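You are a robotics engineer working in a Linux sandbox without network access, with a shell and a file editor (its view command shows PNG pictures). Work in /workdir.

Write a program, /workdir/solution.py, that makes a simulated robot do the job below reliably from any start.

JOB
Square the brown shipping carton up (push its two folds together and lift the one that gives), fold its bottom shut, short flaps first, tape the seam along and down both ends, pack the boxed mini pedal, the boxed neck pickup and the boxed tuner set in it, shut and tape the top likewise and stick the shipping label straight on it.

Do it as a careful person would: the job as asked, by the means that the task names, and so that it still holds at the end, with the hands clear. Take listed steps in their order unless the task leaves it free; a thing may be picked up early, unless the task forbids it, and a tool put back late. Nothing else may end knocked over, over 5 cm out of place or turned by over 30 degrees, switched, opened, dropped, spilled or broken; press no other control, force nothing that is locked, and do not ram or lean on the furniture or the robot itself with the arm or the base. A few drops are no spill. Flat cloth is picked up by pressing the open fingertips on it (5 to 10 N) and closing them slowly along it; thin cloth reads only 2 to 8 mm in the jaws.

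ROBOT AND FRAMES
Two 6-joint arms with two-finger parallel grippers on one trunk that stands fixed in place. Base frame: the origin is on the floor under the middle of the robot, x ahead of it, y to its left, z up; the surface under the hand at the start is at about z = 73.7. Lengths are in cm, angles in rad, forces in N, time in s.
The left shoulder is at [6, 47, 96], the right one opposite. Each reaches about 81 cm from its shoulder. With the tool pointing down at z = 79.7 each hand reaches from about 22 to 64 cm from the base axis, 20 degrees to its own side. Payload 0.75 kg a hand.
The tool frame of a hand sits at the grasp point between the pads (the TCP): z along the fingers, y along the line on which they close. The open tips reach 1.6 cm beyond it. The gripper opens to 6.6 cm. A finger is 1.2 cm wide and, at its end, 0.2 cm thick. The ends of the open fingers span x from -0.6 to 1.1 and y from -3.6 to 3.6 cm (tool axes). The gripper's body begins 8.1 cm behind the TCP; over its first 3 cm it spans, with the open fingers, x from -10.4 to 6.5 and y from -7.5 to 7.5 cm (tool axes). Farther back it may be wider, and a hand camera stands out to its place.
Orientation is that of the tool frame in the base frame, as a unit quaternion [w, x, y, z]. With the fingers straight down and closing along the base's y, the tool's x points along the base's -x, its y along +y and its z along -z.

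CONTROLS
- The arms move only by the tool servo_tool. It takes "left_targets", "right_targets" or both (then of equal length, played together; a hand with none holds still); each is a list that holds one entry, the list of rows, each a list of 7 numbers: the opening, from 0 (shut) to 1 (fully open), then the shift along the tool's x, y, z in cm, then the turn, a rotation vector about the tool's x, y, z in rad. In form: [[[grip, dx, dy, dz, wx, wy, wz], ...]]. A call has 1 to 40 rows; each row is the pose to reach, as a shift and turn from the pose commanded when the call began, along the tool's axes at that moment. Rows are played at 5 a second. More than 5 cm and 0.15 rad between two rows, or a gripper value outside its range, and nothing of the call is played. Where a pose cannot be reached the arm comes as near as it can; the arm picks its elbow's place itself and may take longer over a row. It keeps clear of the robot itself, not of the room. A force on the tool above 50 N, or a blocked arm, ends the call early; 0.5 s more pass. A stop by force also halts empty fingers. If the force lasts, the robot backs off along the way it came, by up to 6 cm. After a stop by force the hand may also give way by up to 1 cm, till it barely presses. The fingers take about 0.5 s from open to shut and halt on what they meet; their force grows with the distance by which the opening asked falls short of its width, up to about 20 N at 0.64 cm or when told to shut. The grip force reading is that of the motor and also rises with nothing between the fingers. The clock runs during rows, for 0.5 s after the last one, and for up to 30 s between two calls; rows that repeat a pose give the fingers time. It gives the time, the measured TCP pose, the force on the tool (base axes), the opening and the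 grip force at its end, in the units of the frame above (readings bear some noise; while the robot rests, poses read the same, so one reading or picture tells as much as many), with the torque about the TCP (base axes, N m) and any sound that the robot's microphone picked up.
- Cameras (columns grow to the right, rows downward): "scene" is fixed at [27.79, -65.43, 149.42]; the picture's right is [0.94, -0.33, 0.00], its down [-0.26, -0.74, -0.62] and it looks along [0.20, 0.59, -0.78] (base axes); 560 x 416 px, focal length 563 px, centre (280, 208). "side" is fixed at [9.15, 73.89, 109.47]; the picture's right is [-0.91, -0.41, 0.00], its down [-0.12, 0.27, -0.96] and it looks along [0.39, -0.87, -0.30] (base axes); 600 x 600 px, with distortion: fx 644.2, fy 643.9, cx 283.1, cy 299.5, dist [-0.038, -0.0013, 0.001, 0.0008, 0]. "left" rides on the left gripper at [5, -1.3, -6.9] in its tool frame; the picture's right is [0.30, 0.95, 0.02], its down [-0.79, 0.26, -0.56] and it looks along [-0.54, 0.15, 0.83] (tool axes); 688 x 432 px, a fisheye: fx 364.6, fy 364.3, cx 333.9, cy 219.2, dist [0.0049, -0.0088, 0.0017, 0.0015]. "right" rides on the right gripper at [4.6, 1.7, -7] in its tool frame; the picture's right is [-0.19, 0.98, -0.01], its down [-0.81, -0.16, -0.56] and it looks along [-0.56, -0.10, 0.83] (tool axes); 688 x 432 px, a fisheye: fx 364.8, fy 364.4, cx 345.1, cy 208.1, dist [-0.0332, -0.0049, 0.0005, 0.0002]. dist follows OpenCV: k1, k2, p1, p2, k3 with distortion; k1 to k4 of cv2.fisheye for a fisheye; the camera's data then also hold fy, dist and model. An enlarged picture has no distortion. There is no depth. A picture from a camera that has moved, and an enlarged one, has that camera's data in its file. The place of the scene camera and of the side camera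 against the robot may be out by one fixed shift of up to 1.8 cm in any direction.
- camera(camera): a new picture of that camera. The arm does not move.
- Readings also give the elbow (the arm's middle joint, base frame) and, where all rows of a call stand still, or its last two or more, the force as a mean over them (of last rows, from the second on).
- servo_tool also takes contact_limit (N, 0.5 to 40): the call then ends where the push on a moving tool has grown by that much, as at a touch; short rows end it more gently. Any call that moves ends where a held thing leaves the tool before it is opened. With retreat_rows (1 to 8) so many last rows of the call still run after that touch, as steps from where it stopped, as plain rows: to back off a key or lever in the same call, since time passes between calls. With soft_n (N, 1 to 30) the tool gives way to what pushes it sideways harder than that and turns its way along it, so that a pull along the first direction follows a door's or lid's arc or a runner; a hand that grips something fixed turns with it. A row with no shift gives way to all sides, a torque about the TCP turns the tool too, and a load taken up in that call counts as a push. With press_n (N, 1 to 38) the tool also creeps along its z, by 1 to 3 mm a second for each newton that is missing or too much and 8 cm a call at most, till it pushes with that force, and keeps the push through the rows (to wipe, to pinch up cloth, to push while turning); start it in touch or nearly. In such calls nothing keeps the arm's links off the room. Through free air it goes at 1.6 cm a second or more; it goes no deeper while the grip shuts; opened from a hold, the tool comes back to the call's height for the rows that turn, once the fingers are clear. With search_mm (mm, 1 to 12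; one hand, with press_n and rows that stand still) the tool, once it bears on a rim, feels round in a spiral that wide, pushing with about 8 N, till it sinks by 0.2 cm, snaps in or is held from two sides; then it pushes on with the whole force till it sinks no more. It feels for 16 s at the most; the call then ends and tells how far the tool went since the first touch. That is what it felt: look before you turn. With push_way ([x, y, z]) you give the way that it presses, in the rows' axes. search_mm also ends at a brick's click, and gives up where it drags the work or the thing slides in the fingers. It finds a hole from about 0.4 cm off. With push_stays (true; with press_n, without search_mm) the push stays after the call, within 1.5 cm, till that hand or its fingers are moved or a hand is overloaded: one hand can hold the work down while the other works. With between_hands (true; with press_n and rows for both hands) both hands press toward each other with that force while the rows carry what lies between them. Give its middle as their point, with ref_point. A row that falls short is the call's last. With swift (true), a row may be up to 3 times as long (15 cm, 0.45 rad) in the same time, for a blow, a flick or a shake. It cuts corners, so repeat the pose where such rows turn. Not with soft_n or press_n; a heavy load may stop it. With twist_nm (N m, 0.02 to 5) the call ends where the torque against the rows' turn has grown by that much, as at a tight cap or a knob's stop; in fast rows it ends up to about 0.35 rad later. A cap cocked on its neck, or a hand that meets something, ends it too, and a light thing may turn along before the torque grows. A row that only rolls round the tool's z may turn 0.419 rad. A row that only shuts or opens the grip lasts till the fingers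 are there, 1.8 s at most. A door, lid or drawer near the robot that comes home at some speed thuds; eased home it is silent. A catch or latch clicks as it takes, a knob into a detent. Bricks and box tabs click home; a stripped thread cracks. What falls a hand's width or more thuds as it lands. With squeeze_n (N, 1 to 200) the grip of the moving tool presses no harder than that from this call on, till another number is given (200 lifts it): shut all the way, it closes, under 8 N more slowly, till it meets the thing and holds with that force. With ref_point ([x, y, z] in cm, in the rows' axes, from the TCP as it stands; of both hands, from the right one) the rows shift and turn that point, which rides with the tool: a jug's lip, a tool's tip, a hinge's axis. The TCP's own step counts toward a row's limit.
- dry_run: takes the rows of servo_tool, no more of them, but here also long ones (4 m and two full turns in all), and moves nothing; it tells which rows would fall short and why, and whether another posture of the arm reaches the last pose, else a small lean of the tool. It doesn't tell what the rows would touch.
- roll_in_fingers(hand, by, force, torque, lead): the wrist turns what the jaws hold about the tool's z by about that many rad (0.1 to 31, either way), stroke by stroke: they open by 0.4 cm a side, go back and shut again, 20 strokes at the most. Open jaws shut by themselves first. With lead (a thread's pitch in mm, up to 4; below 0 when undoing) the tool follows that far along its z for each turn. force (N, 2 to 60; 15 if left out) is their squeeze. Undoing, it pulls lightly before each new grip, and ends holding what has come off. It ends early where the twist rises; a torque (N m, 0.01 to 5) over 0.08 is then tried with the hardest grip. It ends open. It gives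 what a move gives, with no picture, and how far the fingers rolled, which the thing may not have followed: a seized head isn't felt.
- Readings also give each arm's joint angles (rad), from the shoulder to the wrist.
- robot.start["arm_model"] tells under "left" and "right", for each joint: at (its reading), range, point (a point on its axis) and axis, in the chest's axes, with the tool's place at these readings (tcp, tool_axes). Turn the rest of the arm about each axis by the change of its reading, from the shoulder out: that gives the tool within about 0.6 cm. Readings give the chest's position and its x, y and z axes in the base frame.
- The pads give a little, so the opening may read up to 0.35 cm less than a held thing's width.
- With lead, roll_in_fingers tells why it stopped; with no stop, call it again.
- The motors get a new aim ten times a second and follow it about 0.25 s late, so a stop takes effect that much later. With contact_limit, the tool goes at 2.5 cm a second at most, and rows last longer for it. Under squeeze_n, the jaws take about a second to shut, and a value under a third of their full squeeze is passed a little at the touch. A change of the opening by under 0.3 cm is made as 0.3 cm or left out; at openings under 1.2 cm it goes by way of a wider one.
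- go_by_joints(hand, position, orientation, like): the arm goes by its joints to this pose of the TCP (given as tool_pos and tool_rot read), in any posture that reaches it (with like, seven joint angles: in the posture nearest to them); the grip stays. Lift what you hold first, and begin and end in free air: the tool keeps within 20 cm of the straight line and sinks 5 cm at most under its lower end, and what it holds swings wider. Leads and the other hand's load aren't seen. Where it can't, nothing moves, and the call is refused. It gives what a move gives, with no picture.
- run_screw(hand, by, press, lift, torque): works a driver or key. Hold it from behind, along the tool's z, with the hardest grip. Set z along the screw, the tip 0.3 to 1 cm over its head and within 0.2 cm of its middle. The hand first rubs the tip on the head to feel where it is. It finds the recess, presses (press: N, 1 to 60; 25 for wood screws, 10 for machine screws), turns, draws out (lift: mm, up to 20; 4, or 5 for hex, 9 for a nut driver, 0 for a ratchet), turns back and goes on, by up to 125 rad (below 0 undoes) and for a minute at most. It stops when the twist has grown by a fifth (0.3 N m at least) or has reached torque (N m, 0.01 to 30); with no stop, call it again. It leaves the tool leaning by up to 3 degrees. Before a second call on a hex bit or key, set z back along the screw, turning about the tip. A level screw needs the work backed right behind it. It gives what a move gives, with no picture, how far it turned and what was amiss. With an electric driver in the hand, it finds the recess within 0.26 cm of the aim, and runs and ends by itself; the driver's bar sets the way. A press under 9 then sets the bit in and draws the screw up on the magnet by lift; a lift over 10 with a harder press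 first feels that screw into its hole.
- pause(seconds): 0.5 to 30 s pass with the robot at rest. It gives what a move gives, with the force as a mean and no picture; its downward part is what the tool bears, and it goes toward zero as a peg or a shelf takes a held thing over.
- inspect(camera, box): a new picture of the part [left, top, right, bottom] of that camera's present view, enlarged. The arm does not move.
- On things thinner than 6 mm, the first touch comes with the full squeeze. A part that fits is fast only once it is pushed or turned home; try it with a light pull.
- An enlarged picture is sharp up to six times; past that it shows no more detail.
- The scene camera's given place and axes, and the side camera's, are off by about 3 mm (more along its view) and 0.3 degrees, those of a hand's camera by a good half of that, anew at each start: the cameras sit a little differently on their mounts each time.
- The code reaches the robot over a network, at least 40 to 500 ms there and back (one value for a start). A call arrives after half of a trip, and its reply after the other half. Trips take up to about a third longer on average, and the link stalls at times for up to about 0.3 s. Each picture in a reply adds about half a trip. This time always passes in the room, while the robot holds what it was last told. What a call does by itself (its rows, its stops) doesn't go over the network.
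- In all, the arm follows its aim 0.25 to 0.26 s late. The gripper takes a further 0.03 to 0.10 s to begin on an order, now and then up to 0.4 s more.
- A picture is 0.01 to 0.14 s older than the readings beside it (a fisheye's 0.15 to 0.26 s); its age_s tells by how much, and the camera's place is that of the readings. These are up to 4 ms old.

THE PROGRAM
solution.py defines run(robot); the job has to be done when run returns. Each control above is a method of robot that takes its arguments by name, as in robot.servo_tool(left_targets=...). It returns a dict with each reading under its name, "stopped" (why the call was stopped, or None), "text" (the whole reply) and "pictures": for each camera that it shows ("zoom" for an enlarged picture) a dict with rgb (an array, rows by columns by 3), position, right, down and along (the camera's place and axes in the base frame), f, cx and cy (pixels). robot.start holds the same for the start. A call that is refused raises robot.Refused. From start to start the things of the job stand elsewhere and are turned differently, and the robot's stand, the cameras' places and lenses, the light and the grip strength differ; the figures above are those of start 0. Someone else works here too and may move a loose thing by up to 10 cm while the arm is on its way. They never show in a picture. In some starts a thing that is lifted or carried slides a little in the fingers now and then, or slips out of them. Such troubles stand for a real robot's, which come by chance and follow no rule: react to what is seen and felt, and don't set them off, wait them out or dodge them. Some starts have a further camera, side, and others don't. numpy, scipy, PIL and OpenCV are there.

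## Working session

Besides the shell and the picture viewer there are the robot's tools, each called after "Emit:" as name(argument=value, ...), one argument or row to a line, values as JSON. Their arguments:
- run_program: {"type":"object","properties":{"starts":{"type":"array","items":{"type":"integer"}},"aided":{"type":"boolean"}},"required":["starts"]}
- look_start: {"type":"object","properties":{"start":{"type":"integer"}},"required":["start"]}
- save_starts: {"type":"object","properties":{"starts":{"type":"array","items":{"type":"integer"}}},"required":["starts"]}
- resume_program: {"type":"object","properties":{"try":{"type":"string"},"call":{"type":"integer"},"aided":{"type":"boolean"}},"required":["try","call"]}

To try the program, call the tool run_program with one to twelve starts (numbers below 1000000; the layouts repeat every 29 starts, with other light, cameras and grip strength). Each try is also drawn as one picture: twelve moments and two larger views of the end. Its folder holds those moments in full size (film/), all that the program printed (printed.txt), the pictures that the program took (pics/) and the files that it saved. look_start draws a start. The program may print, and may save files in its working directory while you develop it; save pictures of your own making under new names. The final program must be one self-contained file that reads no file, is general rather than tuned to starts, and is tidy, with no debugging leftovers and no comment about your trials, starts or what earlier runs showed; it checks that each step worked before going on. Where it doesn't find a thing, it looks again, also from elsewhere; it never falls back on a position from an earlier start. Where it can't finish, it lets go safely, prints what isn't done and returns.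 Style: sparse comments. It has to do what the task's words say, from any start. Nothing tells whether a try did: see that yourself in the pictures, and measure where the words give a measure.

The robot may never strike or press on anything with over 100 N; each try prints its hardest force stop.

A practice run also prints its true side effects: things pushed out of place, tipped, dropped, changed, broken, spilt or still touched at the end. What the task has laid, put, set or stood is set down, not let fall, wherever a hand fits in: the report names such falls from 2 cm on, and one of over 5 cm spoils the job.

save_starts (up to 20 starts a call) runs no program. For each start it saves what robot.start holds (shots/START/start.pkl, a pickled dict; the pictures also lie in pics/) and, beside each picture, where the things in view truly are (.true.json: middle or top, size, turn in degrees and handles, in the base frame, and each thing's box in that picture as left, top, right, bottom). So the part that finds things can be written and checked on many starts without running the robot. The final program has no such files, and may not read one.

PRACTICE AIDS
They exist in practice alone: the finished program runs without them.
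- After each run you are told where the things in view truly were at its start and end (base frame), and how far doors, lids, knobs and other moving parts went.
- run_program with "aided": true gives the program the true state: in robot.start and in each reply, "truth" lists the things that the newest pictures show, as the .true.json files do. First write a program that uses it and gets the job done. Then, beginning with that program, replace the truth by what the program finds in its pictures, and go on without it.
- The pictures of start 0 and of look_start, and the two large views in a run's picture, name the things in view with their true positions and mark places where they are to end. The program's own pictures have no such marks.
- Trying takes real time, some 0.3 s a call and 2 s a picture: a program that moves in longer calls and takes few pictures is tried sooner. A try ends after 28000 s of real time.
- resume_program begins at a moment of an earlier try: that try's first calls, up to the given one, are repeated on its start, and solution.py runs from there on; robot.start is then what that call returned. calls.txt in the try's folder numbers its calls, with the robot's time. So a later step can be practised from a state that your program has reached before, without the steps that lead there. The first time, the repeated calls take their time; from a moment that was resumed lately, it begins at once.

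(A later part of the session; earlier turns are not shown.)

```bash
cd /workdir && sed -n 420,790p src/f_job.py
```

```text
        """Pinches the upright long flap on the right and slides the carton to the target."""
        def pinch(u, rise, grip):
            frame = self.between(start, target, u)
            return Goal(frame.at(0, y, self.rim + rise), frame.R @ DOWN, grip, NO_PUSH)

        start, y = self.carton, -hinged(SIDE - BOARD / 2, np.clip(self.flaps[3], -20, 20), 6, 0)[0]
        self.travel({self.right: pinch(0, 12.5, 0.8)})
        self.move({self.right: pinch(0, 5.5, 0.8)}, 8.0)
        self.move({self.right: Goal(grip=0.0)}, hold=3, squeeze_n=200)
        self.move({self.right: [pinch(u, 5.7, 0.0) for u in np.linspace(0, 1, 13)]}, 8.0)
        self.let_go(self.right, 7.5, 0.6)
        self.carton = target

    def slide(self, target):
        """Sets the open hands round two opposite corners of the carton and slides it to the target."""
        def fork(u, gap):
            frame = self.between(start, target, u)
            return self.both(lambda s: tip_at(frame.world(s * corner * vec(END + gap, SIDE + gap, 0) + height * UP),
                                              frame.R @ pointing(np.arctan2(*-s * corner[1::-1]), 1.0), 0.7))

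        start, height = self.carton, min(self.rim - 2, FLAP + 1.7)
        corner = max((vec(x, y, 0) for x, y in product((-1, 1), repeat=2)),
                     key=lambda corner: self.between(start, target, 0.5).R @ corner @ (-1, 2, 0))
        self.travel(fork(0, 1.5))
        self.follow([fork(0, -1), *(fork(u, -1.6) for u in np.linspace(0, 1, 6)), fork(1, 1.5)], 6.0)
        self.carton = target

    def position(self, xy, yaw, tolerance=1.5):
        """Brings the standing carton to a place, unless it is near enough."""
        def near():
            return norm(self.carton.p - target.p) < tolerance and abs(wrap(self.carton.yaw - yaw)) < tolerance / 14

        def shift():
            floppy, askew = self.posture == INVERTED and self.flaps[0] < 45, abs(wrap(self.carton.yaw - yaw)) > 0.6
            (self.swivel if self.flaps[3] < 20 and (floppy or askew) else self.slide)(target)

        target = self.spot(xy, yaw)
        if not near():
            self.achieve(shift, lambda: self.see_carton((self.posture, self.flaps, yaw)) and near(), tries=4)

    # ------------------------------------------------------------ flaps

    def crease(self, bend, angles):
        """Leads both hands through the angles, each pushing as hard as its flap needs; tells if they got through."""
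        forces = vec(3.5, 3.5)
        self.travel(bend(0, off=4))
        self.follow([bend(0), bend(2, 2)], 6.0)
        for goals in (bend(angle, 1.0) for angle in angles):
            for _ in range(4):
                self.move({arm: goal._replace(push=force * goal.push)
                           for (arm, goal), force in zip(goals.items(), forces)}, 6.0)
                behind = vec(*[arm.lag @ goal.push for arm, goal in goals.items()])
                forces = np.clip(forces + 1.3 * behind, 1.5, 9)
                if behind.max() < 0.6:
                    break
            else:
                return False
        return True

    def fold_short_flaps(self):
        """Bends the short flaps far past level, since they spring back; square fingertips keep the carton square."""
        top = self.spot(self.carton.p, self.carton.yaw + PI / 2, self.rim - BOARD)

        def bend(angle, force=0.0, off=0.0):
            y, z = hinged(END - BOARD / 2 + off, angle, 6.3, np.interp(angle, [60, 90], [0.2, 0.5]))
            tilt = np.interp(angle, [0, 60, 125, 160], [PI / 2, 0.52, 0.5, 0.25])
            return self.both(lambda s: tip_at(top.at(0, s * y, z), top.R @ pointing(-s * PI / 2, tilt), 0.9,
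                                              -force * top.R @ vec(0, s * np.cos(rad(angle)), np.sin(rad(angle)))))

        if self.crease(bend, (15, 30, 45, 60, 78, 95, 110, 125, 140)):
            self.move(bend(155, 4), 6.0, hold=25)
            self.follow([bend(angle) for angle in (140, 125, 105, 85)], 10.0)
        self.follow([bend(60), bend(30, off=2)], 10.0)

    def fold_long_flaps(self):
        """Folds both long flaps at once, so that the carton does not slide."""
        top = self.spot(self.carton.p, self.carton.yaw, self.rim)

        def bend(angle, force=0.0, off=0.0):
            y, z = hinged(SIDE - BOARD / 2 + off, angle, 6, np.interp(angle, [0, 90], [0.5, 0.9]))
            return self.both(lambda s: tip_at(top.at(0, s * y, z), top.R @ pointing(-s * PI / 2, 1.1), 0.5,
                                              -force * top.R @ vec(0, s * np.cos(rad(angle)), np.sin(rad(angle)))))

        if self.crease(bend, (15, 30, 45, 60, 75)):
            self.move(bend(88, 4.5), 6.0, hold=20)
        self.move({arm: arm.aim.above(top.p[2] + FLAP + 2) for arm in self.arms}, 10.0)

    def fold_shut(self):
        def short_flaps_down():
            self.see_carton((self.posture, HALF_SHUT, -PI / 2))
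            return min(self.flaps[::2]) > 79

        def long_flaps_down():
            self.see_carton((self.posture, FOLDED, self.carton.yaw))
            return min(self.flaps[1::2]) > enough.pop()

        def fold():
            if max(self.flaps[1::2]) < 20:
                self.position(self.HOME, -PI / 2, 6)
                self.achieve(self.fold_short_flaps, short_flaps_down)
            self.position(self.HOME, self.TAPING_YAW)
            self.fold_long_flaps()

        enough = [33, 39, 42]
        self.achieve(fold, long_flaps_down, len(enough))

    # ------------------------------------------------------------ tape

    def gun_goal(self, attitude):
        """The goal for an attitude of the gun: its handle's place, its heading and its dip."""
        x, y, z, heading, dip = attitude
        R = Rz(heading) @ Ry(dip)
        return self.holding(Frame(vec(x, y, self.table + z) - R @ HANDLE, R), self.held_gun)

    def gun_route(self):
        """From where the gun lies to where it hangs; it is nose-heavy, so its nose stays low till it is steep."""
        def eased(attitude):
            goals = [self.gun_goal(attitude - vec(0, 0, 0, 0, less)) for less in np.arange(0, 0.8, 0.05)]
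            return max(goals, key=lambda goal: min(0.15, self.right.ease(goal, 3)))

        x, y, _ = self.gun.world(HANDLE)
        rising = [(x, y, z, self.gun.yaw, dip) for z, dip in ((7, 0.33), (11, 0.55), (14.6, 0.8), (17.2, 1.05))]
        swinging = np.linspace((x, y, 23, self.gun.yaw, 1.05), CARRIED, 7)
        return [eased(attitude) for attitude in (*rising, *swinging)]

    def take_gun(self):
        """Lifts the gun by its handle, about which it may swing down a little."""
        def grasp():
            return tip_at(self.gun.world(HANDLE + (0.2, 0, -1.75)), self.gun.R @ pointing(0, 0.22), 0.7, tip=PAD)

        arm, self.trim = self.right, np.zeros(3)
        self.see_gun()
        gun = self.confirm("tape gun", arm, grasp().shifted(7 * UP), GUN_SHAPE, self.gun)
        self.gun = self.spot(gun.p, gun.yaw, 3.05)
        self.move({arm: grasp().shifted(arm.lag)}, 6.0)
        self.move({arm: Goal(grip=0.0)}, hold=4, squeeze_n=200)
        if abs(arm.gap - 1.8) > 0.7:
            self.let_go(arm, 8)
            raise Failed("the fingers missed the tape gun's handle")
        self.held_gun = Frame(np.zeros(3), Ry(0.33)).then(arm.now.frame.relative(self.gun))
        arm.weight, arm.balance, arm.origin = 4.0, vec(-8, 0, 1), grasp()
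        arm.load = self.held_gun.world(GUN_SHAPE.lines[:, 0])
        self.move({arm: self.gun_route()}, 10.0)
        self.travel({arm: self.rolling(6, 9, 0)})
        self.see_held_gun(self.gun_views())
        if self.held_gun.local(PAD)[2] > -1.3 or arm.ease(self.rolling(END + 2, 1.5, 0)) < -0.1:
            raise Failed("the tape gun has slid in the fingers")

    def unflip(self):
        """Takes the right hand up and to its own side, with the wrist bent the usual way."""
        arm = self.right
        self.move({arm: arm.aim.above(self.safe_height(arm, arm.aim.frame))})
        self.body.sweep(arm, arm.solve(*self.gun_goal(CARRIED + (0, 0, self.rim - 7, 0, 0)).frame))

    def put_gun_back(self):
        arm = self.right
        self.unflip()
        self.move({arm: [goal.shifted(2.7 * UP) for goal in self.gun_route()[::-1]]}, 10.0)
        self.move({arm: Goal(*arm.origin.frame)}, 6.0)
        self.let_go(arm, 10, 0.8)

    def gun_views(self):
        target = self.right.now.frame.then(self.held_gun).at(9, -3, 0)
        return [self.glance({self.left: gaze(target, self.left.bearing(target) + turn, tilt, 33)})[0]
                for turn, tilt in ((-0.65, 1.2), (0.1, 0.9))]

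    def see_held_gun(self, views):
        arm = self.right
        self.held_gun = self.see_held("tape gun", arm, views, GUN_SHAPE, self.held_gun, 0.08)
        arm.contact, arm.balance = self.held_gun.world(ROLLER), self.held_gun.at(2, 0, 0)

    @property
    def top(self):
        return self.spot(self.carton.p, self.carton.yaw, self.rim + BOARD)

    def rolling(self, x, z, lean, force=(0, 0), sway=0.0):
        """The goal that has the gun's roller at x and z in the plane of the seam."""
        top = self.top
        R = top.R @ Rx(-sway) @ Ry(-lean) @ HANGING
        return self.holding(Frame(top.world(self.trim + (x, 0, z)) - R @ ROLLER, R), self.held_gun,
                            top.R @ vec(force[0], 0, force[1]))

    def roll(self, *steps, speed=4.0):
        """Leads the roller through the steps, and trims away what the arm gives."""
        arm, (x, z, *_) = self.right, steps[-1]
        if not self.move({arm: [self.rolling(*step) for step in steps]}, speed):
            raise Failed("the tape gun was held up")
        error = vec(x, 0, z) - self.top.local(arm.now.frame.world(arm.contact))
        self.trim = np.clip(self.trim + 0.6 * error, -1.5, 1.5) * (0, 1, z < 0)

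    def land(self, x, z, lean, force):
        self.trim = np.zeros(3)
        self.roll((x, z, lean), (x, z, lean, force))

    def hold_carton(self, x, y, azimuth, tilt, grip):
        R = self.top.R @ pointing(azimuth, tilt)
        self.travel({self.left: tip_at(self.top.at(x, y, 7), R, grip)})
        self.move({self.left: [tip_at(self.top.at(x, y, z), R, grip, -force * UP)
                               for z, force in ((1.0, 4), (0.8 * np.sin(tilt), 12))]}, 5.0)

    def release_carton(self):
        self.move({self.left: [Goal(self.left.aim.p + self.top.R @ way, push=NO_PUSH) for way in ((0, 0, 3), (0, 8, 7))]}, 10.0)

    def take_bearings(self):
        """The gun has play between the fingers; the left hand looks where it now is, and takes hold again."""
        self.release_carton()
        views = self.gun_views()
        self.see_held_gun(views)
        self.track_shut_carton(views)
        self.hold_carton(2, 4.5, -1.0, 0.55, 0.6)

    def flip_wrist(self, x):
        """Leans the gun on through the pose in which the wrist is straight, with the roller just above the seam."""
        def crook(angles):
            q = arm.solve(*self.rolling(x, z, angles[0], sway=angles[1]).frame)
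            return q[4] * vec(np.cos(q[3]), np.sin(q[3]))

        arm, z = self.right, ROLLER_RADIUS + 0.7
        lean, sway = least_squares(crook, [0.25, 0.0]).x
        self.roll((x, z, lean - 0.3), (x, z, lean - 0.25, (0, 0), sway), (x, z, lean - 0.15, (0, 0), sway))
        self.body.sweep(arm, arm.solve(*self.rolling(x, z, lean + 0.15, sway=sway).frame, bend=-1))
        self.roll((x, z, lean + 0.25, (0, 0), sway), (x, z, 0.6))

    def tape(self):
        """Runs one strip up the far wall, along the seam and down the near wall, and cuts it there."""
        r, wall, down = ROLLER_RADIUS, END + ROLLER_RADIUS, (-1, -8)
        self.hold_carton(-3, 0, -0.3, 0.6, 1.0)
        self.track_shut_carton([self.look(self.left)])
        self.roll((END, 3.5, 0), (wall + 1.5, 1.5, 0), (wall + 1, -4.1, -0.1), speed=8.0)
        self.land(wall - 2.4, -4.1, -0.1, (-5, 0))
        for z in (-2.5, -0.8):
            self.roll((wall - 2.4, z, -0.1, (-5, 1)))
        self.roll((wall - 0.5, -0.8, -0.1), (wall - 0.5, r + 1.3, 0), (END - 2, r + 1.3, 0))
        self.see_held_gun([self.look(self.left), self.look("scene")])
        self.land(END - 1.1, r, 0, (0, -8))
        for x in (8, 3.5):
            self.roll((x, r, 0, down))
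        self.hold_carton(6, 5, -1.3, 1.1, 0.4)
        for x in (-1, -7):
            self.roll((x, r, 0, down))
        self.flip_wrist(-7)
        self.take_bearings()
        self.land(-6, r, 0.6, (0, -8))
        self.roll((0.9 - END, r, 0.6, down))
        self.roll((0.9 - END, r + 1, 0.6), (-END, r + 1, 1.1), (-wall - 0.7, r, 1.1), (-wall - 0.7, -0.6, 1.1))
        self.roll((1.5 - wall, -0.6, 1.1, (3.5, 0)), (0.5 - wall, -0.6, 1.1))
        self.take_bearings()
        self.roll((-wall - 0.5, -0.5, 1.1))
        self.land(1 - wall, -0.5, 1.1, (6.5, 0))
        for z in (-2.2, -4):
            self.roll((1 - wall, z, 1.1, (6.5, -1)))
        self.body.heard = ""
        for lean in (0.9, 0.8, 0.7, 0.6):
            if "snap" not in self.body.heard:
                self.roll((0.5 - wall, -4, lean, (6.5, 0)))
        self.roll((-wall - 1, -3.5, 0.8), (-wall - 2, 4, 0.8))
        self.release_carton()
        self.move({self.left: Goal(self.left.aim.p + vec(0, 10, 4)), self.right: self.rolling(-12, 8, 0.7)})

    def taped(self):
        """Whether tape runs along the seam and down both ends."""
        views = self.see_carton((self.posture, SHUT, self.TAPING_YAW))
        self.flaps = FOLDED
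        if find(views, TAPE_SHAPE, self.top, 1.6, 0.1).support < 0.15:
            return False
        far, near = (Frame(self.carton.at(x, 0, self.rim), self.carton.R) for x in (END, -END))
        legs = np.zeros(2)
        for turn, tilt in ((0, 0), (0.25, -0.2), (0.15, 0.25)):
            if legs.min() < 3.3:
                views = self.glance({self.right: gaze(far.p - 4 * UP, 1.95 + turn, 0.9 + tilt, 26),
                                     self.left: gaze(near.p - 4 * UP, -0.9 - turn, 0.6 + tilt, 26)})
                legs = np.maximum(legs, [*map(tape_leg, views, (far, near))])
        return legs.min() >= 3.3

    def seal(self):
        def run_strip():
            self.position(self.HOME, self.TAPING_YAW)
            self.achieve(self.take_gun, tries=4)
            self.tape()
            self.put_gun_back()

        self.achieve(run_strip, self.taped)

    # ------------------------------------------------------------ label

    def nip(self, label, x, z, grip=0.0, pitch=0.3):
        """The goal for the left fingertips, one above the other, on the near end of the label."""
        R = label.R @ pointing(self.nip_angle, PI / 2 - pitch, -PI / 2)
        return tip_at(label.at(-4.2, 0, z) + x * unit(R[:, 2] * (1, 1, 0)), R, grip, tip=PAD)

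    def take_label(self):
        """Draws the label off the feeder by the end that stands out."""
        def comfort(angle):
            self.nip_angle = angle
            goals = self.nip(self.label, 0, 0), self.nip(self.label, -4, 1)
            room = min(hand_room(goal, [(self.carton, vec(2 * END, 2 * SIDE, WALL + 1))]) for goal in goals)
            return min(0.15, 0.05 * room, *(arm.ease(goal, 8) for goal in goals)) - 0.05 * abs(angle)

        arm = self.left
        self.see_label()
        self.nip_angle = max(np.arange(-0.8, 0.3, 0.1), key=comfort)
        self.confirm("label", arm, self.nip(self.label, -4, 4, 0.5), FEEDER_SHAPE, self.label)
        self.move({arm: [self.nip(self.label, x, z, 0.5) for x, z in ((-4, 1), (0, -0.2))]}, 5.0)
        self.move({arm: Goal(grip=0.0)}, hold=4, squeeze_n=200)
        self.move({arm: [self.nip(self.label, x, z) for x, z in ((-0.5, 2), (-1.8, 5), (-6, 13))]}, 6.0)

    def label_place(self):
        return self.spot(self.carton.at(0, SIDE / 2, 0), self.carton.yaw, self.rim + BOARD / 2)

    def aim_label(self):
        """Holds the label over the carton; gives its place, corrected for any slip between the fingers."""
        self.travel({self.left: self.nip(self.label_place(), 1.2, 9)})
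        views = [self.glance({self.right: gaze(self.label_place().at(0, 0, 4), azimuth, 0.8, 36)})[0] for azimuth in (1.6, 1.0)]
        held = self.nip(level(np.zeros(4)), 0, 0, pitch=0).frame.relative(level(np.zeros(4)))
        slip = self.see_held("label", self.left, views, drooping_label(), held, 0.05).relative(held)
        views = [self.glance({self.right: gaze(self.carton.at(0, -4, 3), azimuth, 0.7, 46)})[0] for azimuth in (0.8, 1.6)]
        carton = find_carton(views, UPRIGHT, SHUT, self.carton, 12)
        if carton.support > 0.13 and norm(carton.frame.p - self.carton.p) > 1:
            self.carton = carton.frame
        slipped = norm(slip.p[:2]) > 0.8 or abs(slip.yaw) > 0.05
        return self.label_place().then(level(slipped * vec(*slip.p[:2], 0, slip.yaw)))

    def lay_label(self):
        """The left hand lays the label along the left top flap, and the right hand presses it on."""
        def dab(x):
            R = place.R @ pointing(PI / 2, 0.45)
            return [tip_at(place.at(x, 0, z), R, 0.55, -force * UP) for z, force in ((2.5, 0), (0.5, 0), (0.4, 6), (2.5, 0))]

        left, right = self.arms
        self.take_label()
        aim, place = self.aim_label(), self.label_place()
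        self.move({left: [self.nip(aim, x, z, 0.0, pitch)
                          for x, z, pitch in ((1.2, 9, 0.3), (1.2, 4.5, 0.3), (0.5, 3, 0.35), (0.1, 1.2, 0.45))]}, 4.0)
        self.travel({right: dab(2.5)[0]})
        self.move({right: dab(2.5)[:3]}, 4.0)
        self.move({left: self.nip(aim, 0.1, 1.8, 0.2, 0.45)}, 4.0, hold=2)
        self.move({left: [self.nip(aim, x, z, 0.2, 0.45) for x, z in ((-4, 2), (-10, 8))]}, 5.0)
        self.move({right: dab(2.5)[3:] + [goal for x in (-3.8, 0, 4.2) for goal in dab(x)]}, 6.0)
        self.let_go(right, 8)

    def stick_label(self):
        def labelled():
            views = self.see_carton((UPRIGHT, SHUT, self.TAPING_YAW))
            return find(views, LABEL_SHAPE, self.label_place(), 6, 0.1).support > 0.25

        self.achieve(self.lay_label, labelled)

def run(robot):
    job = Job(robot)
    steps = job.steps()
    try:
        while steps:
            steps[0][1]()
            steps.pop(0)
    except (Failed, robot.Refused) as trouble:
        print(f"Gave up, because {trouble}. Not done:", ", ".join(name for name, _ in steps))
    for wind_up in [job.withdraw] * bool(steps) + [job.rest]:
        try:
            wind_up()
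        except (Failed, robot.Refused) as trouble:
            print("The hands may not be clear:", trouble)
```

```bash
cd /workdir && cat src/e_bench.py && cat dev/e.py
```

```text
# ---------------------------------------------------------------- the bench

def outline(x0, x1, y0, y1, step=1.0):
    return np.concatenate([np.linspace(a, b, int(norm(b - a) / step) + 2) for a, b in ring(rectangle(x0, x1, y0, y1))])


GUN_OUTLINE = np.concatenate([outline(-15.4, -2, -3, -0.5), outline(-2, 9, -5, 6.3), outline(9, 15.4, -6.3, 0)])
FEEDER_OUTLINE = outline(-5, 8.5, -6, 6)
HAND = np.concatenate([outline(x0, x1, -y, y, 2.5) + z * UP for x0, x1, y, z in (
    (-0.6, 1.1, 3.6, 1.6), (-1.8, 2, 4.6, -1.6), (-3, 3, 5.6, -4.9), (4, 6.2, 2.5, -7.4), (4, 6.2, 2.5, -9.4),
    (-2, 2, 7.5, -7.7), (-12.2, 0, 2.3, -9.7), (-12.2, 3, 2.3, -14), (-3, 3, 3, -20))])


def gaps_to(frame, size, points):
    """The distances, seen from above, between a box and some points."""
    return norm(np.maximum(np.abs(frame.local(points)[..., :2]) - size[:2] / 2, 0))


def hand_room(goal, blocks):
    """The least distance between the hand and some blocks, each a frame on the bench and a size."""
    points = goal.frame.world(HAND)
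    return min((np.abs(frame.local(points)) - size * (0.5, 0.5, 1)).max(1).min() for frame, size in blocks)


class Bench:
    """Finds the things by looking, and leads the hands over them."""

    SURVEY = [((28, 16, 110), 0, 0), ((40, 16, 106), -1.3, 0), ((46, 30, 104), -1.7, -0.05), ((38, 34, 94), -1.5, 0.7),
              ((30, 34, 108), -0.8, 0.15), ((26, 46, 108), 0, 0.1), ((36, 26, 104), 0.9, -0.1), ((42, 15, 100), 0, -0.1)]

    def __init__(self, robot):
        self.body = Body(robot)
        self.left, self.right = self.arms = self.body.arms
        self.move, self.look = self.body.move, self.body.look
        self.table = 74.0
        self.boxes, self.sizes = {}, {}
        self.carton, self.posture, self.skew, self.flaps = None, None, 0.0, OPEN
        self.gun = self.label = self.edge = self.clutter = None

    @property
    def rim(self):
        return self.posture.rim

    def spot(self, xy, yaw=0.0, height=0.0):
        return Frame(vec(*xy[:2], self.table + height), Rz(yaw))

    def between(self, a, b, u):
        return self.spot(a.p + u * (b.p - a.p), a.yaw + u * wrap(b.yaw - a.yaw))

    def both(self, goal):
        return {arm: goal(arm.side) for arm in self.arms}

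    def follow(self, steps, speed, **options):
        return self.move({arm: [step[arm] for step in steps] for arm in steps[0]}, speed, **options)

    def safe_height(self, arm, tool):
        """How high the tool has to be for the hand and its load to clear what stands under them."""
        points = tool.world(np.r_[HAND, arm.load])
        ground = np.full(len(points), FEEDER[2] + 2)
        if self.posture:
            corners = self.posture.shape(level(np.zeros(4)), self.skew, self.flaps).lines[:, 0]
            low, high, local = corners.min(0) - 2.5, corners.max(0) + 2.5, self.carton.local(points)
            ground[((local > low) & (local < high))[:, :2].all(1)] = high[2]
        return tool.p[2] + (self.table + ground - points[:, 2]).max()

    def travel(self, goals, hold=0):
        """Takes each arm up as far as needed, across and down to its goal."""
        for _ in range(2):
            heights = {arm: max(self.safe_height(arm, Frame(*arm.pose(arm.between(arm.aim, goal, u, True))))
                                for u in np.linspace(0, 1, 13)) for arm, goal in goals.items()}
            low = {arm: arm.aim.above(heights[arm]) for arm in goals if arm.aim.p[2] < heights[arm] - 0.3}
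            routes = {arm: [goal.above(heights[arm]), goal] for arm, goal in goals.items()}
            if (not low or self.move(low)) and self.move(routes, 20.0, swing=True, hold=hold):
                return
        raise Failed("an arm was held up on its way")

    def glance(self, goals):
        self.travel({arm: goal.above(self.safe_height(arm, goal.frame)) for arm, goal in goals.items()}, hold=2)
        return [self.look(arm) for arm in goals]

    def look_round(self, arms, shift=(0, 0, 0)):
        return [view for p, azimuth, tilt in self.SURVEY for view in self.glance(
            {arm: Goal(vec(1, arm.side, 1) * np.add(p, shift), pointing(arm.side * azimuth, tilt), 1.0) for arm in arms})]

    def look_at(self, arm, target, turns, distance):
        """Pictures of a point from the arm's own side, turned aside by each of the angles."""
        tilt = 0.3 + np.clip(0.035 * (norm(target - arm.shoulder) - 56), 0, 0.7)
        return [view for turn in turns
                for view in self.glance({arm: gaze(target, arm.bearing(target) + turn, tilt, distance)})]

    def survey(self):
        """Calibrates the arms and finds everything."""
        for arm in self.arms:
            self.body.jump(arm, arm.solve(arm.aim.p + UP, DOWN))
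        views = []
        for shift in ((0, 0, 0), (4, 6, 3), (-3, -3, -4)):
            views += self.look_round(self.arms, shift) + [self.look("scene")]
            if calibrate(self.body, views, self.table + 2) > 0.3 and self.take_stock(views[-17:-1]):
                return
        raise Failed("not all things of the job were found")

    def take_stock(self, views):
        left, right = own = [[view for view in views if view.arm is arm] for arm in self.arms]
        self.left.white, self.right.white = map(white_point, own)
        boxes = {name: find_box(left, name, self.table, 1) for name in BOXES}
        flat = find(views, FLAT_SHAPE, self.spot((42, -6)), 19, 0.6, 1)
        label = find(left, FEEDER_SHAPE, self.spot((56, 20), 0, FEEDER[2]), 19, 0.9, 1)
        gun = find_gun(right, self.table, 1)
        found = [flat, label, gun, *boxes.values()]
        if min(sighting.support for sighting in found) < 0.17:
            return False
        self.carton, self.label, self.gun = flat.frame, label.frame, gun.frame
        for name, box in boxes.items():
            self.boxes[name], self.sizes[name] = box.frame, box.details
        heights = [0, FEEDER[2] + 0.05, 3.05] + [size[2] / 2 for size in self.sizes.values()]
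        self.table = np.median([sighting.frame.p[2] - height for sighting, height in zip(found, heights)])
        self.edge = find(views, EDGE_SHAPE, self.spot((23, 0)), 12, 0.3).frame
        self.clutter = clutter(left, self.table)
        for frame, size in [(self.spot(self.carton.at(0, -8.5, 0), self.carton.yaw), vec(27, 41))] + [
                (self.boxes[name], self.sizes[name]) for name in BOXES]:
            self.clutter = self.clutter[gaps_to(frame, size, self.clutter) > 1.8]
        return True

    def search(self, what, arm, target, finder):
        """Looks where a thing was last seen, then from farther off, then all round."""
        for look in (lambda: self.look_at(arm, target, (0,), 28), lambda: self.look_at(arm, target, (-0.5, 0.4), 38),
                     lambda: self.look_round([arm])):
            sighting = finder(look())
            if sighting.support > 0.25:
                return sighting
        raise Failed(f"the {what} was not found")

    def confirm(self, what, arm, hover, shape, frame):
        """Goes close to a thing and checks from there that it has not been moved; gives its frame."""
        self.travel({arm: hover}, hold=2)
        sighting = track([self.look(arm)], shape, frame)
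        if sighting.support < 0.21:
            raise Failed(f"the {what} is not where it was")
        return sighting.frame

    def track_shut_carton(self, views):
        shape = carton_shape(self.rim, self.skew, SHUT)
        sighting = best(track(views, shape, self.carton, (0.8, 0.4, 0.2, 0.1)[first:]) for first in (0, 1))
        if sighting.support > 0.1:
            self.carton = self.spot(sighting.frame.p, sighting.frame.yaw)

    def see_box(self, name):
        _, self.boxes[name], self.sizes[name] = self.search(
            name, self.left, self.boxes[name].p, lambda views: find_box(views, name, self.table))

    def see_gun(self):
        self.gun = self.search("tape gun", self.right, self.gun.world(HANDLE),
                               lambda views: find_gun(views, self.table)).frame

    def see_label(self):
        self.label = self.search("label", self.left, self.label.p,
                                 lambda views: find(views, FEEDER_SHAPE, self.label, 12, 0.6)).frame

    def see_flat(self):
        for azimuth, tilt, distance in ((1.2, 0.45, 32), (0.6, 0.3, 40), (1.5, 0.7, 44)):
            views = self.glance(self.both(lambda s: gaze(self.carton.at(0, 10 * s - 8.5, 0), -s * azimuth, tilt, distance)))
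            sighting = find(views, FLAT_SHAPE, self.carton, 12, 0.6)
            if sighting.support > 0.15:
                self.carton = self.spot(sighting.frame.p, sighting.frame.yaw)
                return self.carton
        raise Failed("the flat carton was not found")

    def see_carton(self, *states):
        """Tells which state the erected carton is in, each a posture, flap angles and a rough yaw; gives the pictures."""
        views = []
        for stations, reach in ((((0.9, 0.55, 46), (1.35, 0.85, 50)), 12), (((1.6, 0.6, 46), (0.5, 0.3, 40)), 24)):
            target = self.carton.at(0, 0, 8)
            for azimuth, tilt, distance in stations:
                views += self.glance(self.both(lambda s: gaze(target, -s * azimuth, tilt, distance)))
            sighting = best(find_carton(views, posture, flaps, self.spot(target, yaw), reach)
                            for posture, flaps, yaw in states)
            if sighting.support > 0.13:
                _, self.carton, (self.posture, self.skew, self.flaps) = sighting
                return views
        raise Failed("the carton was not found")

    def see_held(self, what, arm, views, shape, held, play):
        """Where a thing sits in the hand; play is how much it can twist between the pads."""
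        sighting = find_held(views, shape, arm.now.frame, held, play)
        if sighting.support < 0.22:
            raise Failed(f"the {what} was not seen in the hand")
        return sighting.frame


MAXFAIL=2
@watch('stow')
def _(j,n,*r):
    a=j.left
    if j.carton.local(a.tip)[2]>18 or abs(j.carton.local(a.tip)[0])>9 or n[0]=='n' or a.gap>5.7: return ()
    j.look(a); btruth(j); zoom(j,j.right,j.carton.at(0,0,14),16); return j.carton.local(a.tip).round(1),a.lag.round(1),a.gap,j.carton.local(t_stand(j.table).p).round(1)
@after(Job,'position')
def _(j,r,*a):
    if not ZS: j.glance({j.right:gaze(vec(70,-12,j.table+10),.5,1.1,45)}); v=j.look(j.right); cv2.imwrite('leaf.png',j.look(j.right,[170,130,520,400]).rgb[::-1,::-1,::-1])
def run(robot): go(robot,7)
```

```bash
cd /workdir && cat dev/hook.py; cat mk.py out.sh brief.sh
```

```text
import pickle, zlib, time, builtins, traceback
np.set_printoptions(precision=2,suppress=True,linewidth=200)
_f=open('out.txt','w')
def print(*a):
    _f.write(' '.join(str(x) for x in a).replace('np.float64','')+'\n'); _f.flush()
T={}; MARKS={}
class Cnt:
    def __init__(s,r,n): s._r=r; s.n=n; s.Refused=r.Refused; s.start=r.start; s.last=r.start; s.heard=''; s.see(r.start)
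    def see(s,r):
        for t in r.get('truth',[]): T[t['name'].replace('brown shipping carton ','')]=t
    def __getattr__(s,k):
        f=getattr(s._r,k)
        def g(**kw):
            s.n+=1
            try: r=f(**kw)
            except s.Refused as e: print('  REFUSED',k,str(e)[:200]); raise
            s.see(r)
            if 'clock' in r and 'left_tool_pos' in r:
                s.last=r; s.heard+=' '.join(l for l in r['text'].split('\n') if l.startswith('heard'))
                extra=[l[:170] for l in r['text'].split('\n') if not l.startswith(('left_','right_','clock','chest','left joints','right joints','stops so far','hardest','stopped','heard: rip','heard: snap'))]
                if extra: print('  !',s.n,extra)
                if r['stopped']: print('  STOP',s.n,r['stopped'][15:85])
            return r
        return g
_between=Arm.between; _clip=[0]
def between(s,a,b,u,swing):
    if u==1:
        d=s.shortfall(b.p,b.R,s.bend)
        if d>.3 and b.grip!=1.0 and _clip[0]!=ROB.n: _clip[0]=ROB.n; print('  CLIP',ROB.n,s.name,round(d,1),s.solve(b.p,b.R,s.bend))
        assert d<7
    return _between(s,a,b,u,swing)
Arm.between=between
class _P(pickle.Pickler):
    def persistent_id(s,o):
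        if o is ROB: return 'ROB'
        if isinstance(o,type) and globals().get(o.__name__) is o and o.__module__==Arm.__module__: return o.__name__
class _U(pickle.Unpickler):
    def persistent_load(s,k): return globals().get(k)
def dumps(o):
    import io; f=io.BytesIO(); _P(f).dump(o); return zlib.compress(f.getvalue(),1)
def loads(b):
    import io; return _U(io.BytesIO(zlib.decompress(b))).load()
def mark(job,tag=''):
    MARKS[ROB.n]=dumps((job,T)); pickle.dump(MARKS,open('cl.pkl','wb')); print('== mark',tag,ROB.n,'t',ROB.last.get('clock'))
def begin(robot):
    global ROB
    ROB=Cnt(robot,RES['n'] if RES else 0)
    if RES:
        job,t=loads(bytes.fromhex(RES['s'])); T.update({**t,**T}); return job
def ctruth(tag=''):
    c=T.get('brown shipping carton',{})
    print(tag,'carton',c.get('centre'),c.get('yaw'),c.get('tilt'),' '.join(''.join(w[0] for w in n.split())+'=%g'%round(t['now']) for n,t in sorted(T.items()) if abs(t.get('now',0))>1.9 and n not in('back wall','right wall')))
def ef(b): return ' '.join(f"{a.name[0]} lag={a.lag.round(1)} F={a.force.round()}" for a in b.arms)
def t_table(): return T['brown shipping carton']['foot_top_z'][0] if 'boxed mini pedal' not in T else T['boxed mini pedal']['foot_top_z'][0]
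def t_flat(z):
    c=T['brown shipping carton']; return Frame(vec(*c['centre'][:2],z),Rz(rad(c['yaw']+90)))
def t_stand(z):
    f,k,l,r=[vec(*T[n]['centre']) for n in('brown shipping carton','back wall','left wall','right wall')]
    return Frame(vec(*((f+k)/2)[:2],z),Rz(np.arctan2(*(r-l)[1::-1])))
def t_gun(ref):
    g=T['red tape gun']; c=vec(*g['centre']); u=unit(vec(-9.35,-1.8,0)); w=unit(vec(*g['handles'][0])-c)
    R=rot(np.arange(0,6.283,.003)[:,None]*w)@rot(unit(np.cross(u,w)+1e-9)*np.arccos(np.clip(u@w,-1,1)))
    e=(np.degrees(np.arccos(np.clip(R[:,2,2],-1,1)))-g['tilt'])**2+wrap(np.degrees(np.arctan2(R[:,1,0],R[:,0,0]))-g['yaw'],360)**2*(1-R[:,2,0]**2)+.002*np.degrees(norm(rotvec(R.transpose(0,2,1)@ref)))**2
    return Frame(c,R[e.argmin()])
DATA=[]
def record(j,kind,views):
    views=[copy(v) for v in views]
    for v in views: v.maps={}
    pickle.dump(dumps(dict(kind=kind,views=views,arms=j.arms,prior={k:getattr(j,k,None) for k in('carton','boxes','gun','held_gun','label','posture','flaps')},T=T,table=j.table,n=ROB.n)),open('d_%03d_%s.pkl'%(ROB.n,kind),'wb'))
def t_box(n,z):
    t=T['boxed '+n]; return Frame(vec(*t['centre']),Rz(rad(t['yaw'])))
def btruth(j):
    c=t_stand(j.table); c=j.spot(c.p,wrap(c.yaw+PI/2,PI)-PI/2)
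    print(*[(n[:4],c.local(t_box(n,0).p).round(1).tolist(),round(np.degrees(wrap(t_box(n,0).yaw-c.yaw,PI/2))),T['boxed '+n]['tilt']) for n in BOXES])
ZS=[]
def zoom(j,cam,p,r):
    v=j.look(cam); c=v.project(p); s=r/norm(p-v.p)*v.focal[0]; h,w=v.rgb.shape[:2]
    z=j.look(cam,[int(max(0,c[0]-s*1.4)),int(max(0,c[1]-s)),int(min(w,c[0]+s*1.4)),int(min(h,c[1]+s))]).rgb
    ZS.append(cv2.resize(z if cam=='scene' else z[::-1,::-1],(392,280),interpolation=cv2.INTER_AREA)); L=ZS+[0*ZS[0]]*(-len(ZS)%4)
    cv2.imwrite('z.png',np.vstack([np.hstack(L[i:i+4]) for i in range(0,len(L),4)])[...,::-1])
def trace(j):
    f=Body.play
    def play(s,*a,**k):
        r=f(s,*a,**k); c=T['brown shipping carton']
        if TR[0]: print(ROB.n,c['centre'],c['yaw'],c['tilt'],' '.join(''.join(w[0] for w in n.split())+'=%g'%round(t['now']) for n,t in sorted(T.items()) if abs(t.get('now',0))>4 and n not in('back wall','right wall')),*[a.lag.round(1) for a in s.arms])
        return r
    Body.play=play
TR=[1]

def t_label(): t=T['shipping label']; return Frame(vec(*t['centre']),Rz(rad(t['yaw']+90)))
LAST=[]; SUP=[]
def after(cls,name):
    def deco(g):
        f=getattr(cls,name)
        def w(s,*a,**k):
            r=f(s,*a,**k)
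            try: g(s,r,*a)
            except KeyError: pass
            return r
        w.__name__=name; setattr(cls,name,w)
    return deco
def spy(name):
    f=globals()[name]
    def w(*a,**k):
        r=f(*a,**k); SUP.append(round(float(getattr(r,'support',r)),2)); return r
    globals()[name]=w
for _k in('track','find','find_carton','find_held','calibrate'): spy(_k)
def sup(n=2): r=sorted(SUP)[::-1][:n]; SUP.clear(); return r
def err(f,t,per=PI): return '%s %.1f'%((f.p-t.p).round(1),np.degrees(wrap(f.yaw-t.yaw,per)))
@after(Body,'look')
def _(s,r,*a): LAST.append(r); del LAST[:-18]
@after(Bench,'take_stock')
def _(j,r,V):
    record(j,'survey',V); print('stock',r,SUP[0],SUP[-1]); sup()
    if r: print('  edge',j.edge.p.round(),round(j.edge.yaw,2)); print('  table',round(j.table-t_table(),2),err(j.carton,t_flat(j.table)),*[err(j.boxes[n],t_box(n,0)) for n in BOXES])
@after(Bench,'see_box')
def _(j,r,n): print(' see',ROB.n,n,sup(),j.boxes[n].p.round(),round(j.boxes[n].yaw,1),T and err(j.boxes[n],t_box(n,0)))
@after(Bench,'see_gun')
def _(j,r): print(' see gun',ROB.n,sup(),T and err(j.gun,t_gun(np.eye(3))))
@after(Bench,'see_label')
def _(j,r): print(' see label',ROB.n,sup(),T and err(j.label,t_label()))
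@after(Bench,'see_flat')
def _(j,r): print(' see flat',ROB.n,sup(),r.p.round(),T and err(r,t_flat(j.table)))
@after(Bench,'confirm')
def _(j,r,w,a,h,s,f): print(' confirm',sup(),err(r,f))
@after(Bench,'see_held')
def _(j,r,w,a,V,s,h,p):
    print(' held',sup(),(r.p-h.p).round(1),rotvec(r.R@h.R.T))
    if 'label' in w: record(j,'heldlabel',V)
    if 'gun' in w: record(j,'heldgun',V); print('   roller err',t_gun(a.now.R@r.R).local(a.now.frame.then(r).world(ROLLER))-ROLLER)
@after(Bench,'see_carton')
def _(j,V,*a):
    k={LYING:'lying',INVERTED:'inv',ON_END:'end',UPRIGHT:'up'}[j.posture]; e=' bottom flap' if k=='inv' else ' top flap'
    if len(a)==1 and a[0][1] is SHUT: record(j,'shut',V)
    print(' see',k,ROB.n,sup(),j.carton.p[:2].round(1),round(j.carton.yaw,2),np.round(j.flaps),round(np.degrees(j.skew),1),T and ([round(T[q+e]['now']) for q in('left','back','right','front')],err(j.carton,(t_flat if k=='lying' else t_stand)(j.table))))
@after(Job,'taped')
def _(j,r): print(' taped',r,sup(),TP); TP.clear(); record(j,'ends',LAST[-2:])
@after(Job,'pack')
def _(j,r): btruth(j)
_wd=Job.withdraw
def withdraw(j): record(j,'fail',LAST[-4:]); print('   at',ROB.n,sup(3),ef(j.body),[a.gap for a in j.arms]); FAILS.append(1); assert len(FAILS)<=MAXFAIL; _wd(j)
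Job.withdraw=withdraw; FAILS=[]; MAXFAIL=5
TP=[]; PEEK=[0]
def tape_report(j,top,s):
    h=ROB.heard; ROB.heard=''; n=j.right.now; t=''
    if PEEK[0] and T and s[2] not in(.85,.65) and (s[0]>0 or s[0]<-10): j.look(j.right); t='/%.1f'%top.local(t_gun(n.R@j.held_gun.R).world(ROLLER))[1]
    TP.append('%.1f'%top.local(n.frame.world(j.right.contact))[1]+t+'r'*('rip' in h)+'S'*('snap' in h))
@after(Job,'tape')
def _(j,r): print(' tape',*TP); TP.clear()
_leg=tape_leg
def tape_leg(v,e): r=_leg(v,e); TP.append(round(r,1)); return r
def go(robot,last=99):
  try:
    j=begin(robot) or Job(ROB); k0=getattr(j,'k',0)
    for k,(name,f) in list(enumerate(j.steps()))[k0:last+1]: f(); j.k=k+1; mark(j,name)
    if last>9:
        print(' labelled',sup()); j.rest()
        if T: c=t_stand(j.table); c=j.spot(c.p,wrap(c.yaw,PI)); l=t_label(); print('label',c.local(l.p),round(np.degrees(l.yaw-c.yaw),1))
  except Exception: print(traceback.format_exc()[-420:]); record(j,'fail',LAST[-4:])

@after(Job,'crease')
def _(j,r,*a): print(' crease',r,[round(norm(a.push),1) for a in j.arms])
def tape_detail(j,top,s):
    h=ROB.heard; ROB.heard=''; a=j.right; n=a.now; j.look(a); g=t_gun(n.R@j.held_gun.R); c=t_stand(t_table()+j.rim+BOARD); c=Frame(c.p,Rz(top.yaw+wrap(c.yaw-top.yaw,PI)))
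    R=c.R.T@g.R@HANGING.T; ax=R[:,1]; sl=j.held_gun.relative(n.frame.relative(g)); e=' bottom flap' if j.posture==INVERTED else ' top flap'
    print(ROB.n,('%.1f %.1f %.2f'%s[:3]),*np.round(s[3] if len(s)>3 else ()).astype(int),'|',*c.local(g.world(ROLLER)).round(1),'lean %.2f ax %d %d'%(np.arctan2(R[2,0],R[0,0]),*np.degrees(ax[[0,2]]).round()),'piv',*np.degrees(rotvec(sl.R)).round().astype(int),'c',*top.local(c.p)[:2].round(1),'r'*h.count('rip')+'S'*('snap' in h))
def taper(j):
    arm,top,r=j.right,j.spot(j.carton.p,j.carton.yaw,j.rim+BOARD),ROLLER_RADIUS
    def roll(*steps,speed=4.0):
        j.move({arm:[j.rolling(top,*s) for s in steps]},speed); tape_detail(j,top,steps[-1])
    def press(x,y,az,tilt,grip,f=11):
        R=top.R@pointing(az,tilt); j.travel({j.left:tip_at(top.at(x,y,7),R,grip)})
        j.move({j.left:[tip_at(top.at(x,y,1.0),R,grip,-4*UP),tip_at(top.at(x,y,.8*np.sin(tilt)),R,grip,-f*UP)]},5.0)
    return arm,top,r,roll,press

@after(Job,'roll')
def _(j,r,*s): tape_report(j,j.top,s[-1])
@after(Bench,'track_shut_carton')
def _(j,r,V): print(' track',sup(1),T and j.carton.local(t_stand(j.table).p)[:2].round(1))

_play=Body.play; WATCH=[]
def play(s,*a,**k):
    r=_play(s,*a,**k)
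    if WATCH and T: WATCH[-1]()
    return r
Body.play=play
def watch(name):
    def deco(g):
        f=getattr(Job,name)
        def w(j,*a,**k):
            WATCH.append(lambda:print(' w',name,ROB.n,*g(j,*a)))
            try: return f(j,*a,**k)
            finally: WATCH.pop()
        w.__name__=name; setattr(Job,name,w)
    return deco
import sys,pickle,glob,os
res=None; open('solution.py','w').write('def run(robot): pass')
src=''.join(open(f).read() for f in sorted(glob.glob('src/*.py')))
if sys.argv[1:]==['final']: open('solution.py','w').write(src.rstrip()+'\n'); sys.exit()
if len(sys.argv)>2 and 's' in sys.argv[1] and '_' not in sys.argv[1]: sys.argv[1]=sys.argv[1].replace('s','_start')
if len(sys.argv)>2:
    a=sys.argv[1]; d=glob.glob('runs/%03d_*'%int(a) if a.isdigit() else 'runs/'+a)[0]; n=int(sys.argv[2])
    cl=pickle.load(open(d+'/cl.pkl','rb')); res={'n':n,'s':cl[n].hex()}
open('solution.py','w').write('RES=%r\n'%res+src+open('dev/hook.py').read()+open('dev/e.py').read())
#!/bin/bash
D=$(ls -d runs/* | tail -1); N=$(basename $D | cut -d_ -f1)
for d in runs/${N}_*; do echo "# $d"; cut -c1-${2:-170} $d/out.txt | head -${1:-45}; done
#!/bin/bash
N=${1:-$(basename $(ls -d runs/* | tail -1) | cut -d_ -f1)}
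for d in runs/${N}_*; do echo "# $d $(grep '== mark' $d/out.txt | awk '{printf "%s ",$(NF-2)}')"; grep -vE '^(== mark| see| confirm| held|   roller|  edge|  table|stock True| crease True| tape$| tape | w | track|[0-9]+ )' $d/out.txt | cut -c1-150 | head -${2:-22}; done
```

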